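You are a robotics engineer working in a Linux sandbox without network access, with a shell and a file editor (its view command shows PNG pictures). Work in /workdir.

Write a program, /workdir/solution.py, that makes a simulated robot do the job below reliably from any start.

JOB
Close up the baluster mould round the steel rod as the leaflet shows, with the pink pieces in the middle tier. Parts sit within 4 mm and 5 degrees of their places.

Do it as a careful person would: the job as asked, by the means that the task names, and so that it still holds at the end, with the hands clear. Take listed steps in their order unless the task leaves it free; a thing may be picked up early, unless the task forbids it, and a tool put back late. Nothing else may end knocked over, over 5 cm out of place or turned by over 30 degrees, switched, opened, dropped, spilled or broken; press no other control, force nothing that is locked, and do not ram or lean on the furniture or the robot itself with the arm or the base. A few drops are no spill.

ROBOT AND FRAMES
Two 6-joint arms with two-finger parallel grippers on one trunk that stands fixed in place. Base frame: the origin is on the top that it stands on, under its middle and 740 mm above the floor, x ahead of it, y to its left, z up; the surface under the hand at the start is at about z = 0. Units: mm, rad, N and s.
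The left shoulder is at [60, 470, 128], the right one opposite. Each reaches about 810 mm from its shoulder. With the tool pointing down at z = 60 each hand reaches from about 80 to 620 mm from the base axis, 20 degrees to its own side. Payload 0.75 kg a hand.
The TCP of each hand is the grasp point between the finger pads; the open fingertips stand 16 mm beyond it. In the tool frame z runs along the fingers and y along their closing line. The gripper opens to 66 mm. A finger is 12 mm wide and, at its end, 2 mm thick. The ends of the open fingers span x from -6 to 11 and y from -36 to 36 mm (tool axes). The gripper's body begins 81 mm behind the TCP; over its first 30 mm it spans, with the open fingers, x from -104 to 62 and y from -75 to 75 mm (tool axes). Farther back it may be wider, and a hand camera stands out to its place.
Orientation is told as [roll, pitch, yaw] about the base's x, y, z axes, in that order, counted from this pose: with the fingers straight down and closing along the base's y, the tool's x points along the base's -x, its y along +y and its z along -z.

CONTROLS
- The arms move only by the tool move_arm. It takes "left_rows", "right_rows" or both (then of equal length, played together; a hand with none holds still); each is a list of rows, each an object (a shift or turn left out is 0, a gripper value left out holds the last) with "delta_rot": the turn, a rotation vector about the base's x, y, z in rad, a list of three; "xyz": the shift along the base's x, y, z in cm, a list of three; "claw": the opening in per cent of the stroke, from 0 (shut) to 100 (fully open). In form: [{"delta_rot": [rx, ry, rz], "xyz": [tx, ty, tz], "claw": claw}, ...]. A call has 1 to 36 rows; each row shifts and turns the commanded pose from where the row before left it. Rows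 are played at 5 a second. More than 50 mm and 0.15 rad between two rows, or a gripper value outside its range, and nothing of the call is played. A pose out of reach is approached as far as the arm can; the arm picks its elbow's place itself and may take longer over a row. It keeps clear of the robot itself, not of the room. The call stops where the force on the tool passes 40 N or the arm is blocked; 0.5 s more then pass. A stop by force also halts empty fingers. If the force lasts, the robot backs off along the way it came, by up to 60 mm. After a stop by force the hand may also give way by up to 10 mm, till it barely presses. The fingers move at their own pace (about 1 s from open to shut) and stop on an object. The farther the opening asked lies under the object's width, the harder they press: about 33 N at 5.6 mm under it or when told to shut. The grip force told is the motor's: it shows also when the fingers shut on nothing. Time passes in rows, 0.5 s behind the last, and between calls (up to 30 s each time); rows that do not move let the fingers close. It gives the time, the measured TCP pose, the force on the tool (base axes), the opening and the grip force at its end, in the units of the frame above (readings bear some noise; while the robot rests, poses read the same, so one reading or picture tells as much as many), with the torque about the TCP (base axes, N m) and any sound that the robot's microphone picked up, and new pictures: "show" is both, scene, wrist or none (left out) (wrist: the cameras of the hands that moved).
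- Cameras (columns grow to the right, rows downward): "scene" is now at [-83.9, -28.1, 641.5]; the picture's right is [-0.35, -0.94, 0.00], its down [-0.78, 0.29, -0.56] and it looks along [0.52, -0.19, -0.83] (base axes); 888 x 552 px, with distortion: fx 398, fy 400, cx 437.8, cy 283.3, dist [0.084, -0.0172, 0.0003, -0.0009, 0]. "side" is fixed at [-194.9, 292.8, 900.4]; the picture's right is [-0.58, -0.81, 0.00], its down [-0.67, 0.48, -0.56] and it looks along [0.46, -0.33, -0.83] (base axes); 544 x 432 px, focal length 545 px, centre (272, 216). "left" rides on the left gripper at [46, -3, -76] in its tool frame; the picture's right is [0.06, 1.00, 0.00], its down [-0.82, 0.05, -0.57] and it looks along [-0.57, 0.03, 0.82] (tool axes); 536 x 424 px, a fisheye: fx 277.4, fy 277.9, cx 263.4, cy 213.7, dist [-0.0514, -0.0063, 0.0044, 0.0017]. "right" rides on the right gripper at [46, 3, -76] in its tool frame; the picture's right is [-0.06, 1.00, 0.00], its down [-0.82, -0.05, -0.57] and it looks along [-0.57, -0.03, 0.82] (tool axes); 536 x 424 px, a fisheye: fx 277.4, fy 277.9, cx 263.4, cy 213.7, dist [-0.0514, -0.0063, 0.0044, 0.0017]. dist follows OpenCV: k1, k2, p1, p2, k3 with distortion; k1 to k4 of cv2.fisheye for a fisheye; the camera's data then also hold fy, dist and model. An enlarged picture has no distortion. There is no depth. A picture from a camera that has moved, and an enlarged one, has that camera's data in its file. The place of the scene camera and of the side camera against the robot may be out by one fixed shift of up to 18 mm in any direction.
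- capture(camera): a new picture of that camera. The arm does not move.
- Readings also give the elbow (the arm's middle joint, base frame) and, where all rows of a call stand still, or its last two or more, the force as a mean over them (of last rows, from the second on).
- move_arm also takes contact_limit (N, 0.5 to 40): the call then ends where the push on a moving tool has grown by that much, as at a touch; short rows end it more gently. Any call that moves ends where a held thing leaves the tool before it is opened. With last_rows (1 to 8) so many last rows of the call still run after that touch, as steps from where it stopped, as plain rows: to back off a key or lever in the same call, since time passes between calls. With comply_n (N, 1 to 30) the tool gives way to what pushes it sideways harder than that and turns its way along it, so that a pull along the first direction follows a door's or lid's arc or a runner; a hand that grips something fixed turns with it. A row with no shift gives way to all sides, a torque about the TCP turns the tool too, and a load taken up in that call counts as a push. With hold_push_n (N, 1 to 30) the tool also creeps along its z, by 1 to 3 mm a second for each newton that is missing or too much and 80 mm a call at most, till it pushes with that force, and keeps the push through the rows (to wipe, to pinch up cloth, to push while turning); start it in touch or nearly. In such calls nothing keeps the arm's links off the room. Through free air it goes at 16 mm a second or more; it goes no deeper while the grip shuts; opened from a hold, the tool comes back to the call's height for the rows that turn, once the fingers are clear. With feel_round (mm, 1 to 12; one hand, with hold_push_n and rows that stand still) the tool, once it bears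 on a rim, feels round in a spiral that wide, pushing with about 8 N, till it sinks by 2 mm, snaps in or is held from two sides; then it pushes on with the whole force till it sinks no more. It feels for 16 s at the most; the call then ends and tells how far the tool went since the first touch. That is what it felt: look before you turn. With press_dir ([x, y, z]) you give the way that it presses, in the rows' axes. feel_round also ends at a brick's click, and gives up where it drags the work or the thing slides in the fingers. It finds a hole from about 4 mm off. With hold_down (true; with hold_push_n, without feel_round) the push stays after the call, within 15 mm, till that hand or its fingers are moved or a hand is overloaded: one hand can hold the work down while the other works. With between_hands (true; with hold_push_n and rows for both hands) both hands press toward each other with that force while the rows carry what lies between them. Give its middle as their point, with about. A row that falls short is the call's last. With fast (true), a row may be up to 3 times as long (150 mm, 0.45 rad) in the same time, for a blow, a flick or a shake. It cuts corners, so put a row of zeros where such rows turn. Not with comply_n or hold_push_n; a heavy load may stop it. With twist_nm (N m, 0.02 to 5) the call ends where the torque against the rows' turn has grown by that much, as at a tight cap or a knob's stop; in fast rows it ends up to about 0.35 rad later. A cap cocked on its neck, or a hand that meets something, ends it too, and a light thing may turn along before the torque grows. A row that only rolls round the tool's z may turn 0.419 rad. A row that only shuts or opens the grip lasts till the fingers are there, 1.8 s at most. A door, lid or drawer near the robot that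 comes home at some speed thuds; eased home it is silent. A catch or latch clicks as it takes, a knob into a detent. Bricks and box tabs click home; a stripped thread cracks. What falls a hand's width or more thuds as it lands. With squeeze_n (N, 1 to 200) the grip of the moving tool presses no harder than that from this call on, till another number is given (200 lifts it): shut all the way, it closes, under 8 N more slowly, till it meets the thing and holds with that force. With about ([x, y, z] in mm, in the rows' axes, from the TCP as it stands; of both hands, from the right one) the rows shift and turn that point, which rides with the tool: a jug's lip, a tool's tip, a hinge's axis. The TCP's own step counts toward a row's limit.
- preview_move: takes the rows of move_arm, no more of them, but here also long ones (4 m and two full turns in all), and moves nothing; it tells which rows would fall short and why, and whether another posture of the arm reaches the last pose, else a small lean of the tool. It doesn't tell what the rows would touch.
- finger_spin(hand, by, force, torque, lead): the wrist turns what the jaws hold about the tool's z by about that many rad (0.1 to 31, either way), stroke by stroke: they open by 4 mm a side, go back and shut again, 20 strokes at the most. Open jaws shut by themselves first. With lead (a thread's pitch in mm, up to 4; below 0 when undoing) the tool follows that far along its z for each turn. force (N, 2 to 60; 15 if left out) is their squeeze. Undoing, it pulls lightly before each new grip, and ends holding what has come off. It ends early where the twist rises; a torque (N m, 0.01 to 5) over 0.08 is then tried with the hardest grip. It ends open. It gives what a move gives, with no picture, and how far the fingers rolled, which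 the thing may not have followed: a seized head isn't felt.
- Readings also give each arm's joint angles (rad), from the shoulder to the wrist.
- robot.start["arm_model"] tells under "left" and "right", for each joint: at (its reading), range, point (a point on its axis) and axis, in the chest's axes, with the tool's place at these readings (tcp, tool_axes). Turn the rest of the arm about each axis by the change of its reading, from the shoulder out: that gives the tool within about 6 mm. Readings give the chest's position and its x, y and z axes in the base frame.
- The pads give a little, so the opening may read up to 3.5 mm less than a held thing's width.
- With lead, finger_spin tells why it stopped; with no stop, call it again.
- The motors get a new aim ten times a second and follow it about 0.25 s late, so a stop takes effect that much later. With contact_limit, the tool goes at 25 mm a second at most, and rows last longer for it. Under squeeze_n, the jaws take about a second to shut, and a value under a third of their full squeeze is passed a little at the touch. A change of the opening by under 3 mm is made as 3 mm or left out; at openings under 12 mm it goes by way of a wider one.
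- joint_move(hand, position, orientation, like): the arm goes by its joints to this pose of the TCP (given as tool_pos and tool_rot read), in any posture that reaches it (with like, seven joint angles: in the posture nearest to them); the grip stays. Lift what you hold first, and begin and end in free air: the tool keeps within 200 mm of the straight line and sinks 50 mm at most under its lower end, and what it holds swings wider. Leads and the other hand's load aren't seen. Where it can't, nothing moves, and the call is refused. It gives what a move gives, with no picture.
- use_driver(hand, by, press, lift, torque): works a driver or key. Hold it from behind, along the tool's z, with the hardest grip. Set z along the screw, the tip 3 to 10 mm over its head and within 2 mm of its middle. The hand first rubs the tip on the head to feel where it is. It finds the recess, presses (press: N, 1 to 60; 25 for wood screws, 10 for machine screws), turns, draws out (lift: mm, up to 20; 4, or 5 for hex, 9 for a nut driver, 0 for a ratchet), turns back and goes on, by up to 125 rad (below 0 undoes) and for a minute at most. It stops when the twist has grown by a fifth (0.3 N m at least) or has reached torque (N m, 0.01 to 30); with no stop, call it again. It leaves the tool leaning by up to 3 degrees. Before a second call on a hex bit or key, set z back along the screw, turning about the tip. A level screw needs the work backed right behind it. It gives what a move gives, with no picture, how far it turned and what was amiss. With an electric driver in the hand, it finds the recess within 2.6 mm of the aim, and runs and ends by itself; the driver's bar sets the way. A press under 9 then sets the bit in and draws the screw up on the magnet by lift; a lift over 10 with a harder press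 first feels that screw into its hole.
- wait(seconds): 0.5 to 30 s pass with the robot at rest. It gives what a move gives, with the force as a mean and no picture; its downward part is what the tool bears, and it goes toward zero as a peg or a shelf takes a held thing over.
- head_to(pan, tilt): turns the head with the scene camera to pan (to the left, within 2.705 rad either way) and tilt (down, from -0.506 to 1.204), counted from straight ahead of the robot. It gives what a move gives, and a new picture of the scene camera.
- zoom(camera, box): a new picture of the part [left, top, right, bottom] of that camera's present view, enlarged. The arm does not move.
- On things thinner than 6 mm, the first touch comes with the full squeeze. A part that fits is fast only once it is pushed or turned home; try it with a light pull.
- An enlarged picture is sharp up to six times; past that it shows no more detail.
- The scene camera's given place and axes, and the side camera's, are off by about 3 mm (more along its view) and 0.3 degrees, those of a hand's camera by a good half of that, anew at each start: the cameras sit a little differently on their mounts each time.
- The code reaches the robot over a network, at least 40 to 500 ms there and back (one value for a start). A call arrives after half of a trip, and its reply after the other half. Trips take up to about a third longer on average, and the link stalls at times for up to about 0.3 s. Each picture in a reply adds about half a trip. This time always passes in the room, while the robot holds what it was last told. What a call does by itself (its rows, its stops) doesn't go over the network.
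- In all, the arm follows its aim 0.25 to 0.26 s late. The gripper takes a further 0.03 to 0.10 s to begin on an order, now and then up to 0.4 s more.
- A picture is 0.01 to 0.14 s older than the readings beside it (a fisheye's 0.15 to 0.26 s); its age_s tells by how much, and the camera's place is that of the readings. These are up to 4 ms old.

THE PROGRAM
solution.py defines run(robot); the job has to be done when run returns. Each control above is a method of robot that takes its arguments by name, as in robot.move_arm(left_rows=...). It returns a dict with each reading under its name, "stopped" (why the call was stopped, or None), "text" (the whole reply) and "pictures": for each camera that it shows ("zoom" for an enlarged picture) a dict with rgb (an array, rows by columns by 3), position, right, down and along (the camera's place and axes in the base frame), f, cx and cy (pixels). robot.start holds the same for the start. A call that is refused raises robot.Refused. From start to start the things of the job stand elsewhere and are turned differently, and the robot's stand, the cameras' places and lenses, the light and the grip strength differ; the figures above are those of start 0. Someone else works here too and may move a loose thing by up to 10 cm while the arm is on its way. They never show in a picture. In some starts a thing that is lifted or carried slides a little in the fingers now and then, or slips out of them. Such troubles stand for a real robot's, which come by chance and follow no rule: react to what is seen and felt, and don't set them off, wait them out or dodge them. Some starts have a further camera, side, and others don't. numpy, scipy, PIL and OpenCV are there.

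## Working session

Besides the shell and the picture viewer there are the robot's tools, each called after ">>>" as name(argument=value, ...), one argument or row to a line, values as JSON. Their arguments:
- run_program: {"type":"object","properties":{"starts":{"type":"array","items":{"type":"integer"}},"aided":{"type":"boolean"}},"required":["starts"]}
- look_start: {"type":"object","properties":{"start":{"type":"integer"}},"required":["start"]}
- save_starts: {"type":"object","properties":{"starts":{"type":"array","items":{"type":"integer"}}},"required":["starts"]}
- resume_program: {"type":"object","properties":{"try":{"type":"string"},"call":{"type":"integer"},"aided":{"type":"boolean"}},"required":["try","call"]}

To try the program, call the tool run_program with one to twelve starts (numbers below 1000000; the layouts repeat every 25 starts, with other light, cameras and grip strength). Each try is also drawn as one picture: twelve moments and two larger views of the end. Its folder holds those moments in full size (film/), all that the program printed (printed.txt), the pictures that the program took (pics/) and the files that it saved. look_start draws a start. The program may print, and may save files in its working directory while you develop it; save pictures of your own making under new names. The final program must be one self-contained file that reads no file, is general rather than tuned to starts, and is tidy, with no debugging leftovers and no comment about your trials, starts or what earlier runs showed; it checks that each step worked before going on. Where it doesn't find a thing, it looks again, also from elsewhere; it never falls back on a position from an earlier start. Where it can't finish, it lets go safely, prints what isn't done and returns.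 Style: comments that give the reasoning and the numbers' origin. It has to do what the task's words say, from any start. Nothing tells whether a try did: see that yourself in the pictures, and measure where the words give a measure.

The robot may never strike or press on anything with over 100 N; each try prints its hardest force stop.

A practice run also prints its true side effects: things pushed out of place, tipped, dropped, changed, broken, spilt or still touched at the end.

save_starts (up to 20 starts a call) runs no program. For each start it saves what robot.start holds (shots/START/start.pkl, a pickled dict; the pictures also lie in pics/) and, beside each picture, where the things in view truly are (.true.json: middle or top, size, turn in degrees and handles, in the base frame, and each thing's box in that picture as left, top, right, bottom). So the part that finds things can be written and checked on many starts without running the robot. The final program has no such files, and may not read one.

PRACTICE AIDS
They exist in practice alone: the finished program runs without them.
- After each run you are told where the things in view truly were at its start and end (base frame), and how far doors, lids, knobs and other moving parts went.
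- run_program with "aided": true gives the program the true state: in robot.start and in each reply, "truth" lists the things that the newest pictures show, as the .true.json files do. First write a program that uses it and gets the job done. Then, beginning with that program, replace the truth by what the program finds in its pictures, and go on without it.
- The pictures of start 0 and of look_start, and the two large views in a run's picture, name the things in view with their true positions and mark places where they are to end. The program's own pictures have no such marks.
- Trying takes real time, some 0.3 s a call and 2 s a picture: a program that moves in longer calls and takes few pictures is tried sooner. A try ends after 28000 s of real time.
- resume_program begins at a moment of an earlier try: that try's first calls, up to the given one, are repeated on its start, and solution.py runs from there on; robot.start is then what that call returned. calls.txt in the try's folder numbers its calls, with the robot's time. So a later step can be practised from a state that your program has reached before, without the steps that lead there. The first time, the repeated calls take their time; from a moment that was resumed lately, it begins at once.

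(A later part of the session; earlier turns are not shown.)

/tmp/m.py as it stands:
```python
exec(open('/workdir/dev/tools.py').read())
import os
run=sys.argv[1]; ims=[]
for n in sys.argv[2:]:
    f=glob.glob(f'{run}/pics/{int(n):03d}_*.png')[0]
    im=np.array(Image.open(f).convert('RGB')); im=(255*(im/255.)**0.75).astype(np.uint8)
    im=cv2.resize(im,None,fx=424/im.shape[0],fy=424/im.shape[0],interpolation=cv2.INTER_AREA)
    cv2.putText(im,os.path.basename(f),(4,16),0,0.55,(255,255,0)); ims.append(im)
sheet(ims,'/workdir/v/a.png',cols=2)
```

View /workdir/v/a.png

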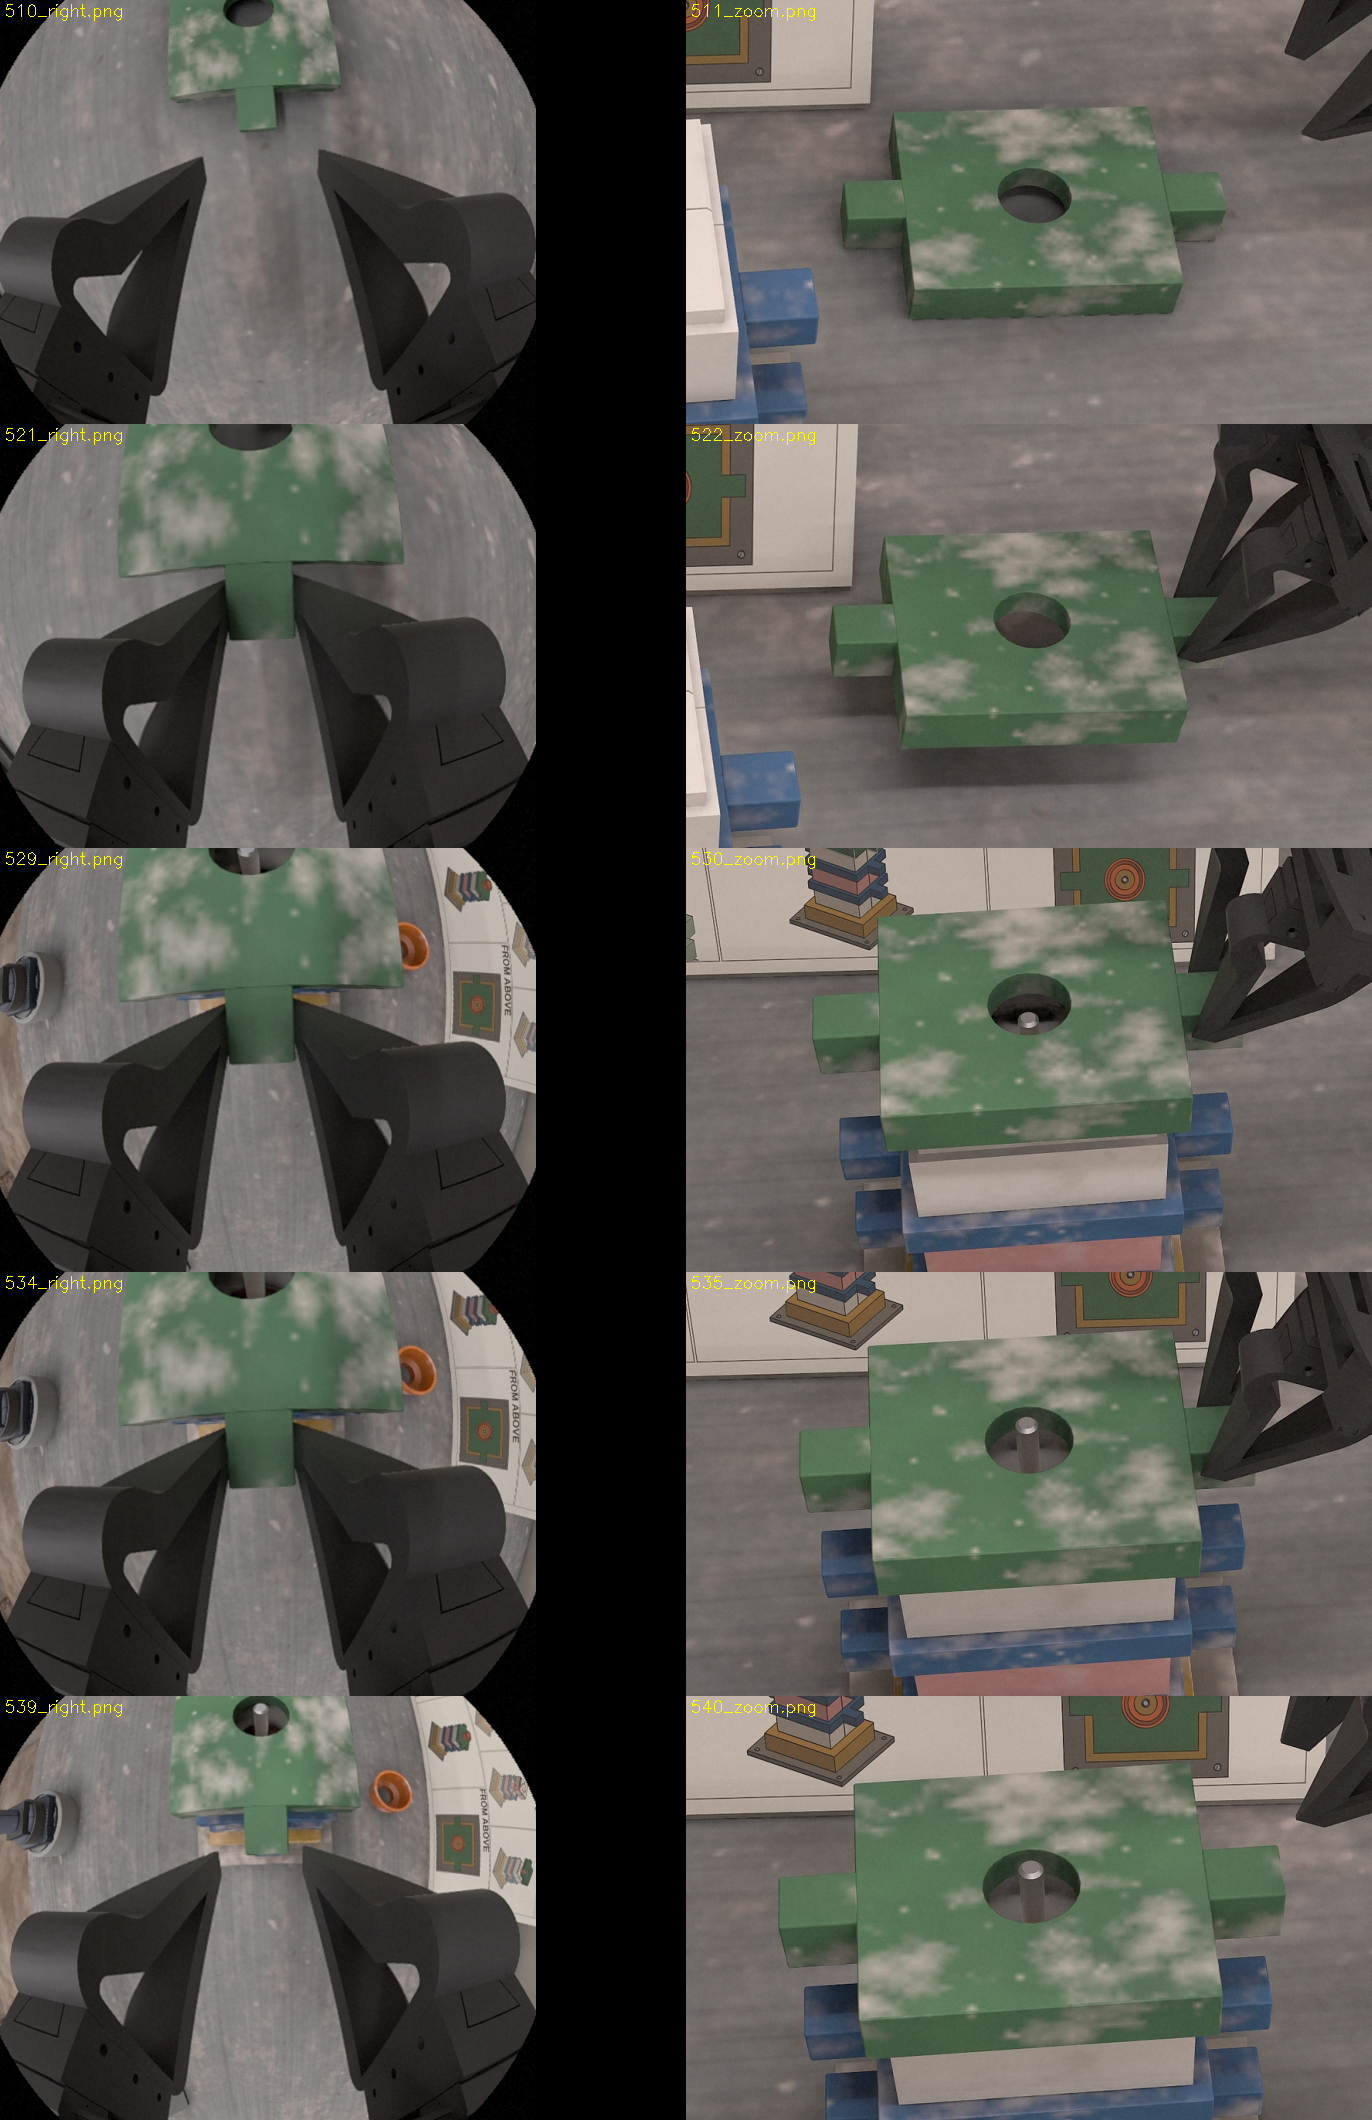

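```bash
cd /workdir; python3 /tmp/m.py runs/053_start254 541 547 546 550 551 554 560 561 568 569
```

```text
(no output)
```

View /workdir/v/a.png

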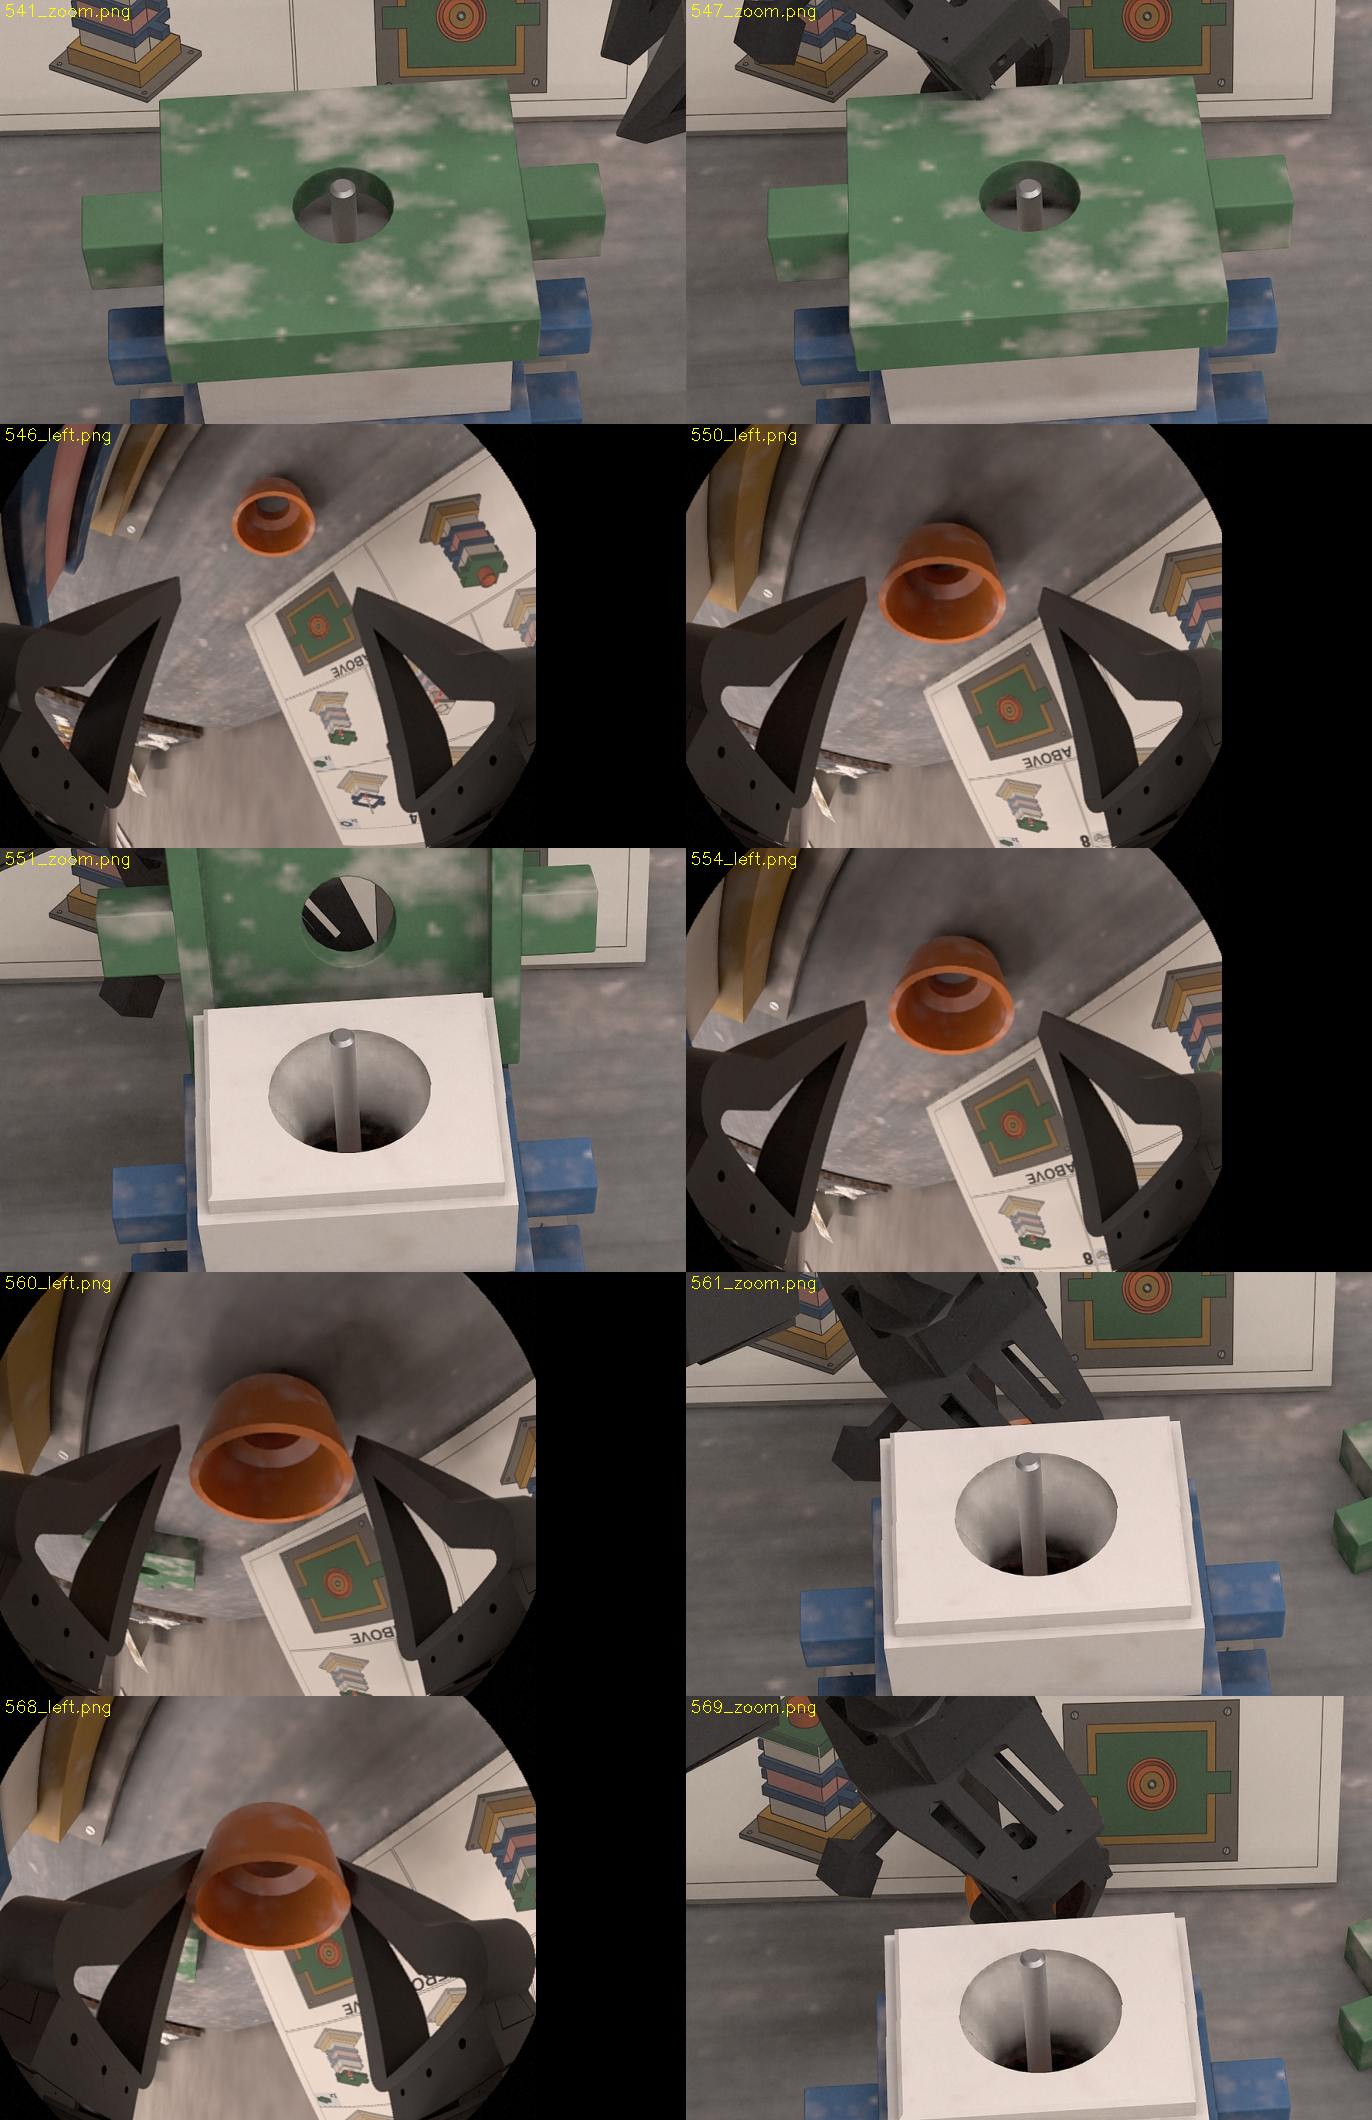

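```bash
cd /workdir; cat dev/f_plan.py; grep -n "class Hand" -A62 dev/b_shapes.py
```

```text
# ----------------------------------------------------------------------------- planning
class Part:
    def __init__(self, name, shape, T):
        self.name, self.shape, self.T = name, shape, T
        self.missed = False  # it wasn't made out when a hand came for it

    @property
    def middle(self):
        return apply(self.T, self.shape.middle)

    @property
    def bottom(self):
        return apply(self.T, self.shape.points)[:, 2].min()


def bodies(parts):
    return [(part.shape, part.T) for part in parts]


class Room:
    """What an arm must keep off: the table, the robot's own stands and a box round each part."""

    # The camera's pole with its foot, and each arm's foot plate and turret, measured on pictures.
    STANDS = [((-50, -50, 0), (50, 50, 70)), ((-60, -25, 0), (25, 25, 700))] + [
        ((60 - r, y - r, 0), (60 + r, y + r, top)) for y in (-470, 470) for r, top in ((100, 20), (75, 180))]

    def __init__(self, parts):
        boxes = [(np.eye(4), low, high) for low, high in self.STANDS]
        boxes += [(part.T, low, high) for part in parts for low, high in part.shape.boxes]
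        self.frames = np.array([inv(T @ pose(np.add(low, high) / 2)) for T, low, high in boxes])
        self.halves = np.array([np.subtract(high, low) / 2 for _, low, high in boxes])

    def gaps(self, points):
        """Each point's distance from the nearest box; below zero inside one."""
        local = points @ self.frames[:, :3, :3].transpose(0, 2, 1) + self.frames[:, None, :3, 3]
        beyond = abs(local) - self.halves[:, None]
        return (np.linalg.norm(beyond.clip(0), axis=-1) + beyond.max(-1).clip(None, 0)).min(0)

    def clearance(self, arm, q, points):
        """The least room round the forearm (40 mm thick each way) and these points of the tool frame."""
        placed = apply(arm.corrected(arm.chain.forward(q)), points)
        forearm = np.linspace(*arm.chain.links(q), 12)
        return min(self.gaps(placed).min(), placed[:, 2].min(), self.gaps(forearm).min() - 40)


BODY = Hand(0).body_points()


def hand_points(opening, shape=None, held=None):
    """Points on the hand, and on a part that it holds, in the tool frame."""
    load = [apply(held, box_points(low, high, 14)) for low, high in shape.boxes] if shape else []
    return np.concatenate([Hand(opening).finger_points(), BODY, *load])


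def route(arm, start, goal, room, points, margin=28.0):
    """Postures that lead to `goal` as low as keeps `margin` of room: the readings may be 20 mm out on the way.

    The hand rises at both ends to one level, and is drawn in there as far as the arm's reach or the room asks.
    """
    def least(a, b):
        count = int(abs(b - a).max() / 0.04) + 2
        return min(room.clearance(arm, q, points) for q in np.linspace(a, b, count))

    @cache
    def via(end, level, tuck):
        """The raised posture at one end, and the room to spare on the way up. An end may itself be in a tight spot."""
        q = (start, goal)[end]
        T, inward = arm.chain.forward(q), -np.array([np.cos(q[0]), np.sin(q[0]), 0])
        up = arm.chain.inverse(shifted(T, UP * max(level - T[2, 3], 0) + inward * tuck), q)
        if arm.chain.slack(up) < min(0.02, arm.chain.slack(q) - 0.01):
            return up, -np.inf
        return up, least(q, up) - min(margin, room.clearance(arm, q, points) - 2)

    lowest = min(arm.chain.forward(q)[2, 3] for q in (start, goal))
    tucks = (0, 50, 110, 180, -60)
    options = [(level, a, b) for level in np.arange(lowest, 420, 25) for a in tucks for b in tucks]
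    best = (-0.5 * margin, None)
    for level, a, b in sorted(options, key=lambda option: option[0] + 0.4 * (abs(option[1]) + abs(option[2]))):
        vias, spares = zip(via(0, level, a), via(1, level, b))
        if min(spares) > best[0] + 1:
            spare = min(*spares, least(*vias) - margin)
            if spare >= 0:
                return [*vias, goal]
            best = max(best, (spare - 1, [*vias, goal]), key=first)
    if best[1] is None:
        raise Setback(f"the {arm.side} arm finds no clear way")
    return best[1]


def leaning(tips, lean, camera_up):
    """A grasp that closes along y with the fingertips at `tips`, the hand leaning toward +x by `lean` degrees."""
    R = rot([0, np.radians(lean), 0]) @ FINGERS_DOWN
    if (lean >= 0) != camera_up:
        R = R @ rot(UP * np.pi)
    return pose(np.array(tips) - 16 * R[:, 2], R)


def turns(count):
    return [flat(0, 0, 0, 2 * np.pi * k / count) for k in range(count)]


def end_over_end(shape):
    """The half turn about y that swaps a part's top and foot."""
    return nudged(STILL, np.array([0, 0, 0, 0, np.pi, 0]), shape.middle)


def resting(shape, roll=0, pitch=0):
    """A part rolled about x, then pitched about y (degrees), lying on the table with its middle over the origin."""
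    part = Part("", shape, pose(rotation=Rotation.from_euler("xy", (roll, pitch), degrees=True).as_matrix()))
    return shifted(part.T, -np.r_[part.middle[:2], part.bottom])


# How a kind of part is taken and put. grasps: (tool pose in the part's frame, cost). gap: the opening on the way
# in. width: what the opening reads in a good grip, the part's width less the pads' give. alike: turns that leave
# the part looking the same. lift: how far it goes straight up when picked. If it is only shifted, it is let go at
# the pose `rest` and comes to lie at `lands`.
Handling = namedtuple("Handling", "grasps gap width alike lift rest lands", defaults=(None, None))


def half_handling():
    """A half is taken at one end, between its parting face and its back: no other flat faces fit the fingers.

    The tips go to the middle of what the cavity leaves of the parting face, 6 mm below the spigot.
    """
    grasps = [(leaning((side * (41 - lean / 40), 22, 36), side * lean, up), abs(lean - 28) / 20 + 0.8 * (not up))
              for side in (1, -1) for lean in (4, 12, 20, 28, 36, 44) for up in (True, False)]
    return Handling(grasps, 60, (40, 47), [STILL, end_over_end(WHITE)], 45, resting(WHITE))


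def lug_handling(shape):
    """A frame or the plate is taken across a lug; the tips stay 4 mm above the table."""
    grasps = [(leaning((69, 0, 4), lean, up), abs(lean - 25) / 30 + 0.2 * (not up))
              for lean in (0, 8, 16, 24, 32, 40) for up in (True, False)]
    return Handling(grasps, 42, (17, 23), turns(2), 40, resting(shape))


def spout_handling():
    """The spout is taken across its cone, with the pads past the middle."""
    grasps = [(leaning((-lean / 8, 0, 20), lean, up), abs(lean - 25) / 30 + 0.5 * (not up))
              for lean in (10, 20, 30, 40) for up in (True, False)]
    return Handling(grasps, 66, (45, 53), turns(12), 40, resting(SPOUT))


def rod_handling():
    """The rod is taken low down and from the side, so that its top passes the hand's body and camera."""
    grasps = [(leaning((-3, 0, height), lean, False), abs(lean - 40) / 20 + (height - 70) / 30)
              for lean in (30, 35, 40, 45, 50) for height in (70, 80, 90)]
    # These are steep enough to take it off the table, wherever it has room beside it.
    grasps += [(leaning((-3, 0, height), lean, up), 3 + lean / 30 + abs(height - 95) / 50)
               for lean in (50, 58, 66) for height in (70, 95, 120, 145, 165) for up in (True, False)]
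    return Handling(grasps, 34, (3.5, 9), turns(24) + [end_over_end(ROD) @ turn for turn in turns(24)], 62,
                    resting(ROD, 0, 90))


HANDLING = {WHITE: half_handling(), PINK: half_handling(), FRAME: lug_handling(FRAME), PLATE: lug_handling(PLATE),
            SPOUT: spout_handling(), ROD: rod_handling()}


def turning(shape, rolls, tips, **changes):
    """For a part that has fallen by one of these `rolls`: a hand that leans 45 degrees can give it a quarter turn."""
    grasps = [(inv(resting(shape, roll)) @ leaning(tips, lean, up), abs(lean - 45) / 20 + 0.3 * (not up))
              for roll in rolls for lean in (5, 21, 29, 37, 45, 53, 61) for up in (True, False)]
    return HANDLING[shape]._replace(grasps=grasps, **changes)


# The usual grasps also take a half that stands on its end, and a rod or spout that lies on its side. So a half on
# its face or back is stood on its end, held between top and foot; a spout on its rim is laid on its cone, which
# tapers by 6 degrees. The plate on its top is raised on a lug to 15 degrees past upright, and tips over.
TURNING = {shape: turning(shape, (90, -90), (30, 0, 24), gap=66, width=(46, 53), rest=resting(shape, 0, -90))
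           for shape in (WHITE, PINK)}
TURNING[SPOUT] = turning(SPOUT, (180,), (-4, 0, 12), rest=resting(SPOUT, 180, -96))
TURNING[PLATE] = turning(PLATE, (180,), (69, 0, 6), rest=pose((70, 0, 0)) @ resting(PLATE, 180, -105),
                         lands=resting(PLATE))
STANDOFF = 75  # mm back along the fingers, where the hand first looks at a part


# Which arm takes which part how. A `cost` of 1 is a mild drawback, such as a lean 20 degrees off the best one.
# `start` is the part's pose as the grasp counts it, and `turn` takes the frame of `seat` to that count. `entry` is
# where the part arrives, as a shift in the seat's frame. `step` is the leaflet's step that this does, or None if
# the part is only shifted on the table.
Plan = namedtuple("Plan", "cost arm part way grasp start seat turn entry step")


def strain(arm, poses):
    """The cost of holding the hand at these poses, which follow one another, and the first posture."""
    postures = [arm.joints(poses[0])]
    for T in poses[1:]:
        postures.append(arm.joints(T, postures[-1]))
    slack = min(map(arm.chain.slack, postures))
    return (np.inf if slack < 0.06 else 6 * max(0.3 - slack, 0)), postures


def crowding(room, arm, q, opening, target=None):
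    """The cost of having little room round the fingers and the hand's body.

    Guided by its camera the hand comes within 2 mm at the fingers and 6 mm at its body; three times that is ample.
    """
    hand = arm.corrected(arm.chain.forward(q))
    fingers = apply(hand, Hand(opening).finger_points())
    dip = -fingers[:, 2].min()
    if dip > 6.5:  # a tip's corner may touch the table: the soft arm rides up on it
        return np.inf
    fingers = room.gaps(fingers).min()
    body = room.clearance(arm, q, BODY)
    if target is not None:
        body = min(body, Room([target]).gaps(apply(hand, BODY)).min())
    if fingers < 0.5 or body < 6:
        return np.inf
    return max(5 - fingers, 0) / 2.5 + max(10 - fingers, 0) / 20 + max(20 - body, 0) / 8 + 2 * max(dip - 4, 0)


def blindness(eye, arm, shape, T, hand):
    """The share of a part that the hand and its forearm hide from the scene camera."""
    points = apply(T, shape.filling[::len(shape.filling) // 61])
    return 1 - unhidden(points, eye, arm.bodies(hand, 25)).mean()


def entries(step, grasp):
    """Where a part may arrive, 30 mm or more clear of the stack, as shifts in its seat's frame.

    A half comes from behind, since its cavity is open toward the rod. It may come from one side to spare the arm's
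    reach, but only so far from its free end's side that the finger passes the rod by 10 mm.
    """
    if step is None:
        return [(0, 0, 45)]
    if step.shape in (WHITE, PINK):
        return [(x * np.sign(grasp[0, 3]), 48, 38) for x in (0, 45, -25)]
    return [(0, 0, 58)] if step.shape is ROD else [(0, 0, max(232 - step.height, 44))]  # the rod ends at 200


def arriving(T, seat, entry):
    return shifted(T, rot(UP * yaw_of(seat)) @ entry)


def from_above(way, T, grasp):
    """The turns of a part at T with which this grasp points the fingers down, give or take 70 degrees."""
    return [turn for turn in way.alike if (T @ turn @ grasp)[2, 2] < -0.34]


def ways_to_put(arm, shape, way, grasp, seat, step, room, eye):
    """For one grasp: (cost, the turn of the seat, the entry, the posture there)."""
    for turn in from_above(way, seat, grasp):
        hand = seat @ turn @ grasp
        for entry in entries(step, turn @ grasp):
            cost, postures = strain(arm, [hand @ pose((0, 0, -50)), hand, arriving(hand, seat, entry)])
            if cost < np.inf:
                cost += crowding(room, arm, postures[1], np.mean(way.width) + 4) + 0.5 * abs(postures[1][3])
            if cost < np.inf:
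                yield cost + 3 * blindness(eye, arm, shape, seat, hand) + abs(entry[0]) / 300, turn, entry, postures[-1]


def ways_to_take(arm, part, way, grasp, room, eye):
    """For one grasp: (cost, the part, its pose turned as the grasp counts it, the posture there)."""
    for turn in from_above(way, part.T, grasp):
        hand = part.T @ turn @ grasp
        cost, postures = strain(arm, [hand @ pose((0, 0, -STANDOFF)), hand, shifted(hand, UP * way.lift)])
        if cost < np.inf:
            cost += crowding(room, arm, postures[1], way.gap, part) + 0.3 * abs(postures[1][3])
        if cost < np.inf:
            cost += max(25 - room.clearance(arm, postures[0], hand_points(way.gap)), 0) / 5
            yield cost + blindness(eye, arm, part.shape, part.T, hand), part, part.T @ turn, postures[1]


def plans(arms, parts, way, seat, step, things, eye, mates=()):
    """Every way to bring one of these like parts to the seat. A finger may brush its `mates` there."""
    whole = Room([thing for thing in things if thing not in mates])
    rooms = [Room([thing for thing in things if thing is not part]) for part in parts]
    found = []
    for arm in arms:
        for grasp, grasp_cost in way.grasps:
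            takes = [take for part, room in zip(parts, rooms)
                     for take in ways_to_take(arm, part, way, grasp, room, eye)]
            puts = list(ways_to_put(arm, parts[0].shape, way, grasp, seat, step, whole, eye)) if takes else []
            for take_cost, part, start, q in takes if puts else ():
                costs = [put[0] + 0.25 * abs(put[3] - q).max() for put in puts]
                _, turn, entry, _ = puts[np.argmin(costs)]
                cost = grasp_cost + take_cost + min(costs)
                found.append(Plan(cost, arm, part, way, grasp, start, seat, turn, entry, step))
    return found


175:class Hand:
176-    """The gripper as a solid in the tool frame, measured on pictures of it. The tips are at z = 16."""
177-
178-    middle, reach = np.array([0.0, 0.0, -100.0]), 150.0
179-    RAIL = ((-24, -75, -100), (24, 75, -74))
180-    WRIST = ((-30, -32, -230), (30, 32, -100))
181-    CAMERA = ((24, -14, -94), (62, 14, -72))
182-    MOUNT = ((-110, -24, -137), (-55, 24, -86))
183-    BRACKET = ((-55, -12, -125), (-24, 12, -98))
184-
185-    def __init__(self, opening, boxes=(RAIL, WRIST, CAMERA, MOUNT, BRACKET)):
186-        self.opening, self.boxes = opening, boxes
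187-
188-    def finger(self, back):
189-        """Half width, inner and outer face of a finger, `back` mm behind its tip."""
190-        half = self.opening / 2
191-        return np.minimum(5.5 + 0.34 * back, 29), half + 0.1 * back, half + 2 + np.minimum(0.45 * back, 24)
192-
193-    def solid(self, P):
194-        back = 16 - P[..., 2]
195-        width, inner, outer = self.finger(back)
196-        across = abs(P[..., 1])
197-        hit = (back > -1) & (back < 92) & (abs(P[..., 0]) < width + 1) & (across > inner - 1) & (across < outer + 1)
198-        for low, high in self.boxes:
199-            hit |= np.all((P > low) & (P < high), -1)
200-        return hit
201-
202-    def finger_points(self):
203-        back = np.arange(0, 92, 7.0)
204-        width, inner, outer = self.finger(back)
205-        rib = 5.5 + 0.1 * back  # the outer side is only a rib
206-        return np.concatenate([np.c_[a * x, s * y, 16 - back]
207-                               for a in (-1, 0, 1) for s in (-1, 1) for x, y in ((width, inner), (rib, outer))])
208-
209-    def body_points(self):
210-        return np.concatenate([box_points(low, high, 16) for low, high in self.boxes])
211-
212-
213-class Forearm:
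214-    """What the forearm hides: a bar along z from the wrist to the elbow, and the wrist motor's wide housing."""
215-
216-    middle, reach = np.array([0.0, 0.0, 140.0]), 180.0
217-
218-    @staticmethod
219-    def solid(P):
220-        return radius_of(P) < np.where(abs(P[..., 2] - 70) < 40, 80, 36)
221-
222-
223-WHITE, PINK = half_shape("white", 17), half_shape("pink", 34)
224-FRAME, PLATE, BASE, SPOUT = frame_shape(), plate_shape(), base_shape(), spout_shape()
225-ROD, HOLDER, LEAFLET = rod_shape(), holder_shape(), leaflet_shape()
226-
227-
```

```bash
cd /workdir; cat dev/hooks.py; cat dev/t9.py | head -60; cat /tmp/cfg.py; cat build.sh; cat runs/053_start254/pics/546_left.json; cat runs/053_start254/pics/550_left.json; ls runs/053_start254 | head
```

```text
# ---- development hooks
from PIL import Image
import warnings; warnings.simplefilter('ignore')
import time as _time, pickle, traceback
_REC=open('rec.pkl','wb')
np.set_printoptions(precision=1,suppress=True,linewidth=200)
def ps(T): return f"{T[:3,3]} r{np.degrees(Rotation.from_matrix(T[:3,:3]).as_euler('ZYX')[::-1])}"
def dd(A,B): return between(A,B)*[1,1,1,57.3,57.3,57.3]
_LOG=open('log.txt','w'); _N=[0]; _J=[None]; _S={'settles':[],'fit':None,'plan':None,'fits':None}
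def log(*a): _print(f"[{_N[0]} t{max(a_.reply['time_s'] for a_ in _J[0].arms):.0f}]" if _J[0] else '',*a,file=_LOG,flush=True)
_print=print
def print(*a,**k): _print(*a,**k); log('PRINT',*a)
def overlay(view,items,others):
    im=view.rgb.copy()
    for shape,T in items:
        e=Edges(view,shape,T,[o for o in others+items if o[1] is not T],apply(T,shape.middle))
        if not len(e.pixels): continue
        off,st=e.peaks(4); ok=(st*np.exp(-.5*off**2)).max(1)>0.4
        for p,o in zip(e.pixels,ok): cv2.circle(im,tuple(np.round(p*16).astype(int)),9,(0,255,0) if o else (255,0,0),-1,cv2.LINE_AA,4)
    return im
def wrapm(cls,name):
    def deco(f):
        old=getattr(cls,name); setattr(cls,name,lambda self,*a,**k: f(old,self,*a,**k))
    return deco
_T0=_time.time(); CAP=4500
class Capped(Exception): pass
class Counting:
    def __init__(s,r): s._r=r; s.start=r.start; s.Refused=r.Refused
    def __getattr__(s,n):
        f=getattr(s._r,n)
        def g(**k):
            if _time.time()-_T0>CAP: raise Capped()
            _N[0]+=1; r=f(**k)
            if n in('move_arm','wait'): pickle.dump((_N[0],n,k,{a:b for a,b in r.items() if a not in('pictures',)},[a.command for a in _J[0].arms]),_REC); _REC.flush()
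            if r.get('sound'): log('SOUND',r['sound'])
            return r
        return g
SHAPES=dict(WHITE=WHITE,PINK=PINK,FRAME=FRAME,PLATE=PLATE,BASE=BASE,SPOUT=SPOUT,ROD=ROD,HOLDER=HOLDER,LEAFLET=LEAFLET)
class _P(pickle.Pickler):
    def persistent_id(s,o):
        if isinstance(o,Counting): return 'robot'
        if isinstance(o,Shape): return next(k for k,v in SHAPES.items() if v is o)
def _flat(o): return {k:v for k,v in o.__dict__.items()}
def checkpoint(job,extra=None):
    """state as plain data"""
    nm=lambda p:(p.name,next(k for k,v in SHAPES.items() if v is p.shape),p.T)
    strip=lambda pic:{k:(v[:,:,:]*0 if k=='rgb' else v) for k,v in pic.items()}
    d=dict(n=_N[0],lists={k:[nm(p) for p in getattr(job,k)] for k in('others','loose','stack')},extra=extra,
           head=dict(frame=job.head.frame,home=job.head.home,angles=job.head.angles,grey=job.head.grey,picture=strip(job.head.picture),first=strip(job.head.first)),
           arms=[dict(fr=_flat(a.friction),chain=_flat(a.chain),load=job.loose.index(a.load) if a.load else None,own={k:({x:y for x,y in v.items() if x!='pictures'} if k=='reply' else v) for k,v in a.__dict__.items() if k not in('robot','chain','friction','load')}) for a in job.arms])
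    import gzip; pickle.dump(d,gzip.open(f'cp{_N[0]:04d}.gz','wb',1))
def restore(robot,path):
    import gzip; d=pickle.load(gzip.open(path)); job=object.__new__(Job); r=Counting(robot); _N[0]=d['n']
    def mk(c,a): o=object.__new__(c); o.__dict__.update(a); return o
    job.head=mk(Head,dict(d['head'],robot=r)); job.arms=[mk(Arm,dict(a['own'],robot=r,chain=mk(Chain,a['chain']),friction=mk(Friction,a['fr']))) for a in d['arms']]
    for k,v in d['lists'].items(): setattr(job,k,[Part(n,SHAPES[s],T) for n,s,T in v])
    for a,x in zip(job.arms,d['arms']): a.load=None if x['load'] is None else job.loose[x['load']]
    job.plan=None; _J[0]=job; return job,d['extra']
@wrapm(Job,'__init__')
def _(old,self,robot): old(self,Counting(robot)); _J[0]=self
@wrapm(Job,'take_stock')
def _(old,self,*a):
    try: old(self,*a)
    finally: log('STOCK',' | '.join(f"{t.name} {t.T[:3,3]} {np.degrees(yaw_of(t.T)):.0f}"+(f" TILT {t.T[2,:3]}" if tilt_of(t.T)>2 and t.shape is not LEAFLET else '') for t in self.others+self.loose+self.stack[:1]))
@wrapm(Job,'choose')
def _(old,self,step,failed):
    checkpoint(self); t0=_time.process_time(); r=old(self,step,failed); log(f'  choose {_time.process_time()-t0:.1f}s'); return r
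@wrapm(Job,'rehearse')
def _(old,self,plan):
    r=old(self,plan)
    if r<2: log('  REHEARSE',r,plan.part.name,plan.arm.side,f'{plan.cost:.1f}',plan.grasp[:3,3])
    return r
@wrapm(Job,'trace')
def _(old,self,part):
    old(self,part); log('TRACE',part.name,'stack' if part in self.stack else 'loose' if part in self.loose else 'lost',ps(part.T))
@wrapm(Job,'still_there')
def _(old,self,part):
    _S['fits']=None; r=old(self,part); f=_S['fits']
    if f and (not r or f[0].support<0.68): log('  there?',part.name,r,f'{f[0].support:.2f}/{f[0].count}')
    return r
_refine=refine
def refine(*a,**k): r=_refine(*a,**k); _S['fits']=r[1]; return r
@wrapm(Job,'settle')
def _(old,self,arm,wrist,scene,free,marks,*a):
    r=old(self,arm,wrist,scene,free,marks,*a); _S['settles'].append((r,wrist,scene,list(free),list(marks),_S['fits'],arm.true,{t:t.T for t in self.things})); return r
def _sight(old,self,arm,*a,**k):
    _S['settles']=[]; t0=_time.process_time(); part=a[0] if isinstance(a[0],Part) else arm.load
    try: return old(self,arm,*a,**k)
    finally:
      if _S['settles']:
        (merit,own,found,hand),wrist,scene,free,marks,fits,before,poses=max(_S['settles'],key=lambda s:s[0][0]); T=found[part]; cpu=_time.process_time()-t0
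        B=lambda ts:[(t.shape,found.get(t,poses[t])) for t in ts]
        a=overlay(scene,B(free),B([t for t in poses if t not in free])+arm.bodies(hand,arm.opening))
        b=overlay(wrist.moved(hand@inv(before)),B(free+marks),B([t for t in poses if t not in free+marks])+[(Hand(arm.opening,()),hand)])
        o=np.zeros((max(a.shape[0],b.shape[0]),a.shape[1]+b.shape[1],3),np.uint8); o[:a.shape[0],:a.shape[1]]=a; o[:b.shape[0],a.shape[1]:]=b
        Image.fromarray(o).save(f'o{_N[0]:04d}.jpg',quality=85)
        p=_S['plan']; F=_S['fit']; extra=''
        if arm.load:
            extra=f"in{dd(p.grasp,inv(T)@hand)}"
            if F is not None:
                S=F.seat()@F.turn; f=corners(part.shape).mean(0); extra+=f" OFF{apply(T,f)-apply(S,f)}{dd(S,T)[3:]}"+''.join(f" n{(found[t]-poses[t])[:2,3]}" for t in free[1:])
        elif F is not None: S=F.seat()@p.turn; f=corners(part.shape).mean(0); extra=f'REST{apply(T,f)-apply(S,f)}{dd(S,T)[3:]}'
        elif p is not None: extra=f"off{dd(T@p.grasp,hand)} moved{dd(poses[part],T)[[0,1,5]]}"
        log(f"  see x{len(_S['settles'])} {cpu:.1f}s m{merit:.2f}",' '.join(f'{f.support*100:.0f}/{f.count}' for f in fits),'dh',dd(before,hand),extra)
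wrapm(Job,'sight_loose')(_sight); wrapm(Job,'sight_held')(_sight)
@wrapm(Arm,'move')
def _(old,self,true,*a,**k):
    n=_N[0]; r=old(self,true,*a,**k); log('  move',_N[0]-n,np.round(self.miss(true,k.get('point',(0,0,16))),1)); return r
@wrapm(Arm,'wriggle')
def _(old,self,true,sway,point):
    r=old(self,true,sway,point); F=_S['fit']; S=F.seat()@F.turn; f=apply(S,corners(F.shape).mean(0))
    log(f'  wrig {sway:.1f} aim',apply(true,point)-f,'got',apply(self.true,point)-f,dd(true,self.true)[3:],'F',np.round(self.reply[self.side+'_ft_force'])); return r
@wrapm(Arm,'grip')
def _(old,self,*a,**k): old(self,*a,**k); log('  grip',self.opening)
@wrapm(Job,'travel')
def _(old,self,arm,goal,*a,**k):
    old(self,arm,goal,*a,**k); log('  travel',arm.side,'miss',dd(arm.chain.forward(goal),arm.read)[:3],'q',np.round(arm.q,2).tolist())
@wrapm(Job,'pick')
def _(old,self,plan):
    _S['plan']=plan; _S['fit']=None; G=plan.grasp
    log('PICK' if plan.step else f'SHIFT to {ps(plan.seat)}',plan.part.name,plan.arm.side,f"lean{np.degrees(np.arccos(-G[2,2])):.0f}{'u' if G[2,0]>0 else 'd'} cost{plan.cost:.1f}",ps(plan.start),'entry',plan.entry); old(self,plan)
@wrapm(Fitting,'carry_out')
def _(old,self):
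    p=self.plan; job=self.job; _S['fit']=self; _S['plan']=p
    checkpoint(job,dict(arm=job.arms.index(p.arm),part=job.loose.index(p.part),rest=(p.grasp,p.start,p.seat,p.turn,p.entry))); log('PLACE',self.step.name)
    try: old(self)
    finally: _S['fit']=None
    f=corners(self.shape).mean(0); S=job.seat(self.step)@p.turn
    log('PLACED',self.step.name,apply(p.part.T,f)-apply(S,f),dd(S,p.part.T)[3:])
_search=search
def search(view,shape,guess,*a):
    r=_search(view,shape,guess,*a)
    if _S.get('finding'): log('   cand',shape.colour,ps(guess),'->',f'{r[0].support:.2f}/{r[0].count}',ps(r[0].T))
    return r
@wrapm(Job,'find')
def _(old,self,*a,**k):
    _S['finding']=True
    try: return old(self,*a,**k)
    finally: _S['finding']=False
_run=run
def run(robot):
    t0=_time.time()
    try: _run(robot)
    except Capped: pass
    except Exception as e: log(traceback.format_exc()); _print('CRASH',repr(e)[:200])
    finally: print('left',len(_J[0].steps_left),'calls',_N[0],'real',round(_time.time()-t0),'cpu',round(_time.process_time()))


# test of the hand outlook from a checkpoint: everything loose is forgotten and sought with each hand's camera
_gather=Job.gather
def gather(self,camera,upset):
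    if camera is not self.head:
        Image.fromarray(camera.last.rgb).save(f'peer{_N[0]:04d}.png')
    r=_gather(self,camera,upset); log('GATHER',getattr(camera,'side','head'),r); return r
Job.gather=gather
def _run(robot):
    job,_=restore(robot,CP); job.mishaps=(Setback,robot.Refused)
    job.regroup(False); old=list(job.loose)
    for arm in job.arms:
        for upset in (False,True):
            job.loose=[]; t0=_time.process_time(); n0=_N[0]
            job.peer_behind(arm,upset)
            out=[]
            for p in job.loose:
                o=min((o for o in old if o.shape is p.shape),key=lambda o:norm(o.middle-p.middle))
                out.append(f"{p.name} {p.middle-o.middle} tilt{tilt_of(p.T):.1f}")
            _print(arm.side,upset,_N[0]-n0,round(_time.process_time()-t0),'|'.join(out))
    if FINISH: job.build(); job.wind_up()
def _run(robot):
    job,_=restore(robot,'/workdir/runs/046_start229/cp0565.gz'); job.mishaps=(Setback,robot.Refused)
    for arm in job.arms:
        arm.note(robot.start); arm.command=arm.chain.forward(arm.led(arm.q,0))
    job.build(); job.wind_up()
#!/bin/sh
# build.sh [extra dev files]: with no arguments, the clean program
cd /workdir; cat dev/[a-z]_*.py "$@" > solution.py; python3 -c "import ast;ast.parse(open('solution.py').read())"; wc -l solution.py
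{"position": [415.6, 80.8, 184.5], "right": [0.8129, 0.5805, -0.0462], "down": [0.3401, -0.4088, 0.8469], "along": [0.4728, -0.7041, -0.5298], "f": 277.4, "cx": 263.4, "cy": 213.7, "fy": 277.9, "dist": [-0.0514, -0.0063, 0.0044, 0.0017], "model": "fisheye", "age_s": 0.237}{"position": [436.4, 74.9, 114.2], "right": [0.8268, 0.5592, -0.0615], "down": [0.3633, -0.4473, 0.8173], "along": [0.4295, -0.698, -0.5731], "f": 277.4, "cx": 263.4, "cy": 213.7, "fy": 277.9, "dist": [-0.0514, -0.0063, 0.0044, 0.0017], "model": "fisheye", "age_s": 0.255}calls.txt
film
film.png
pics
printed.txt
solution.py
```

>>> save_starts(
  starts=[254],
)

```text
shots/254: start.pkl, pics/000_scene.true.json, pics/000_right.true.json, pics/000_left.true.json, pics/000_side.true.json
```

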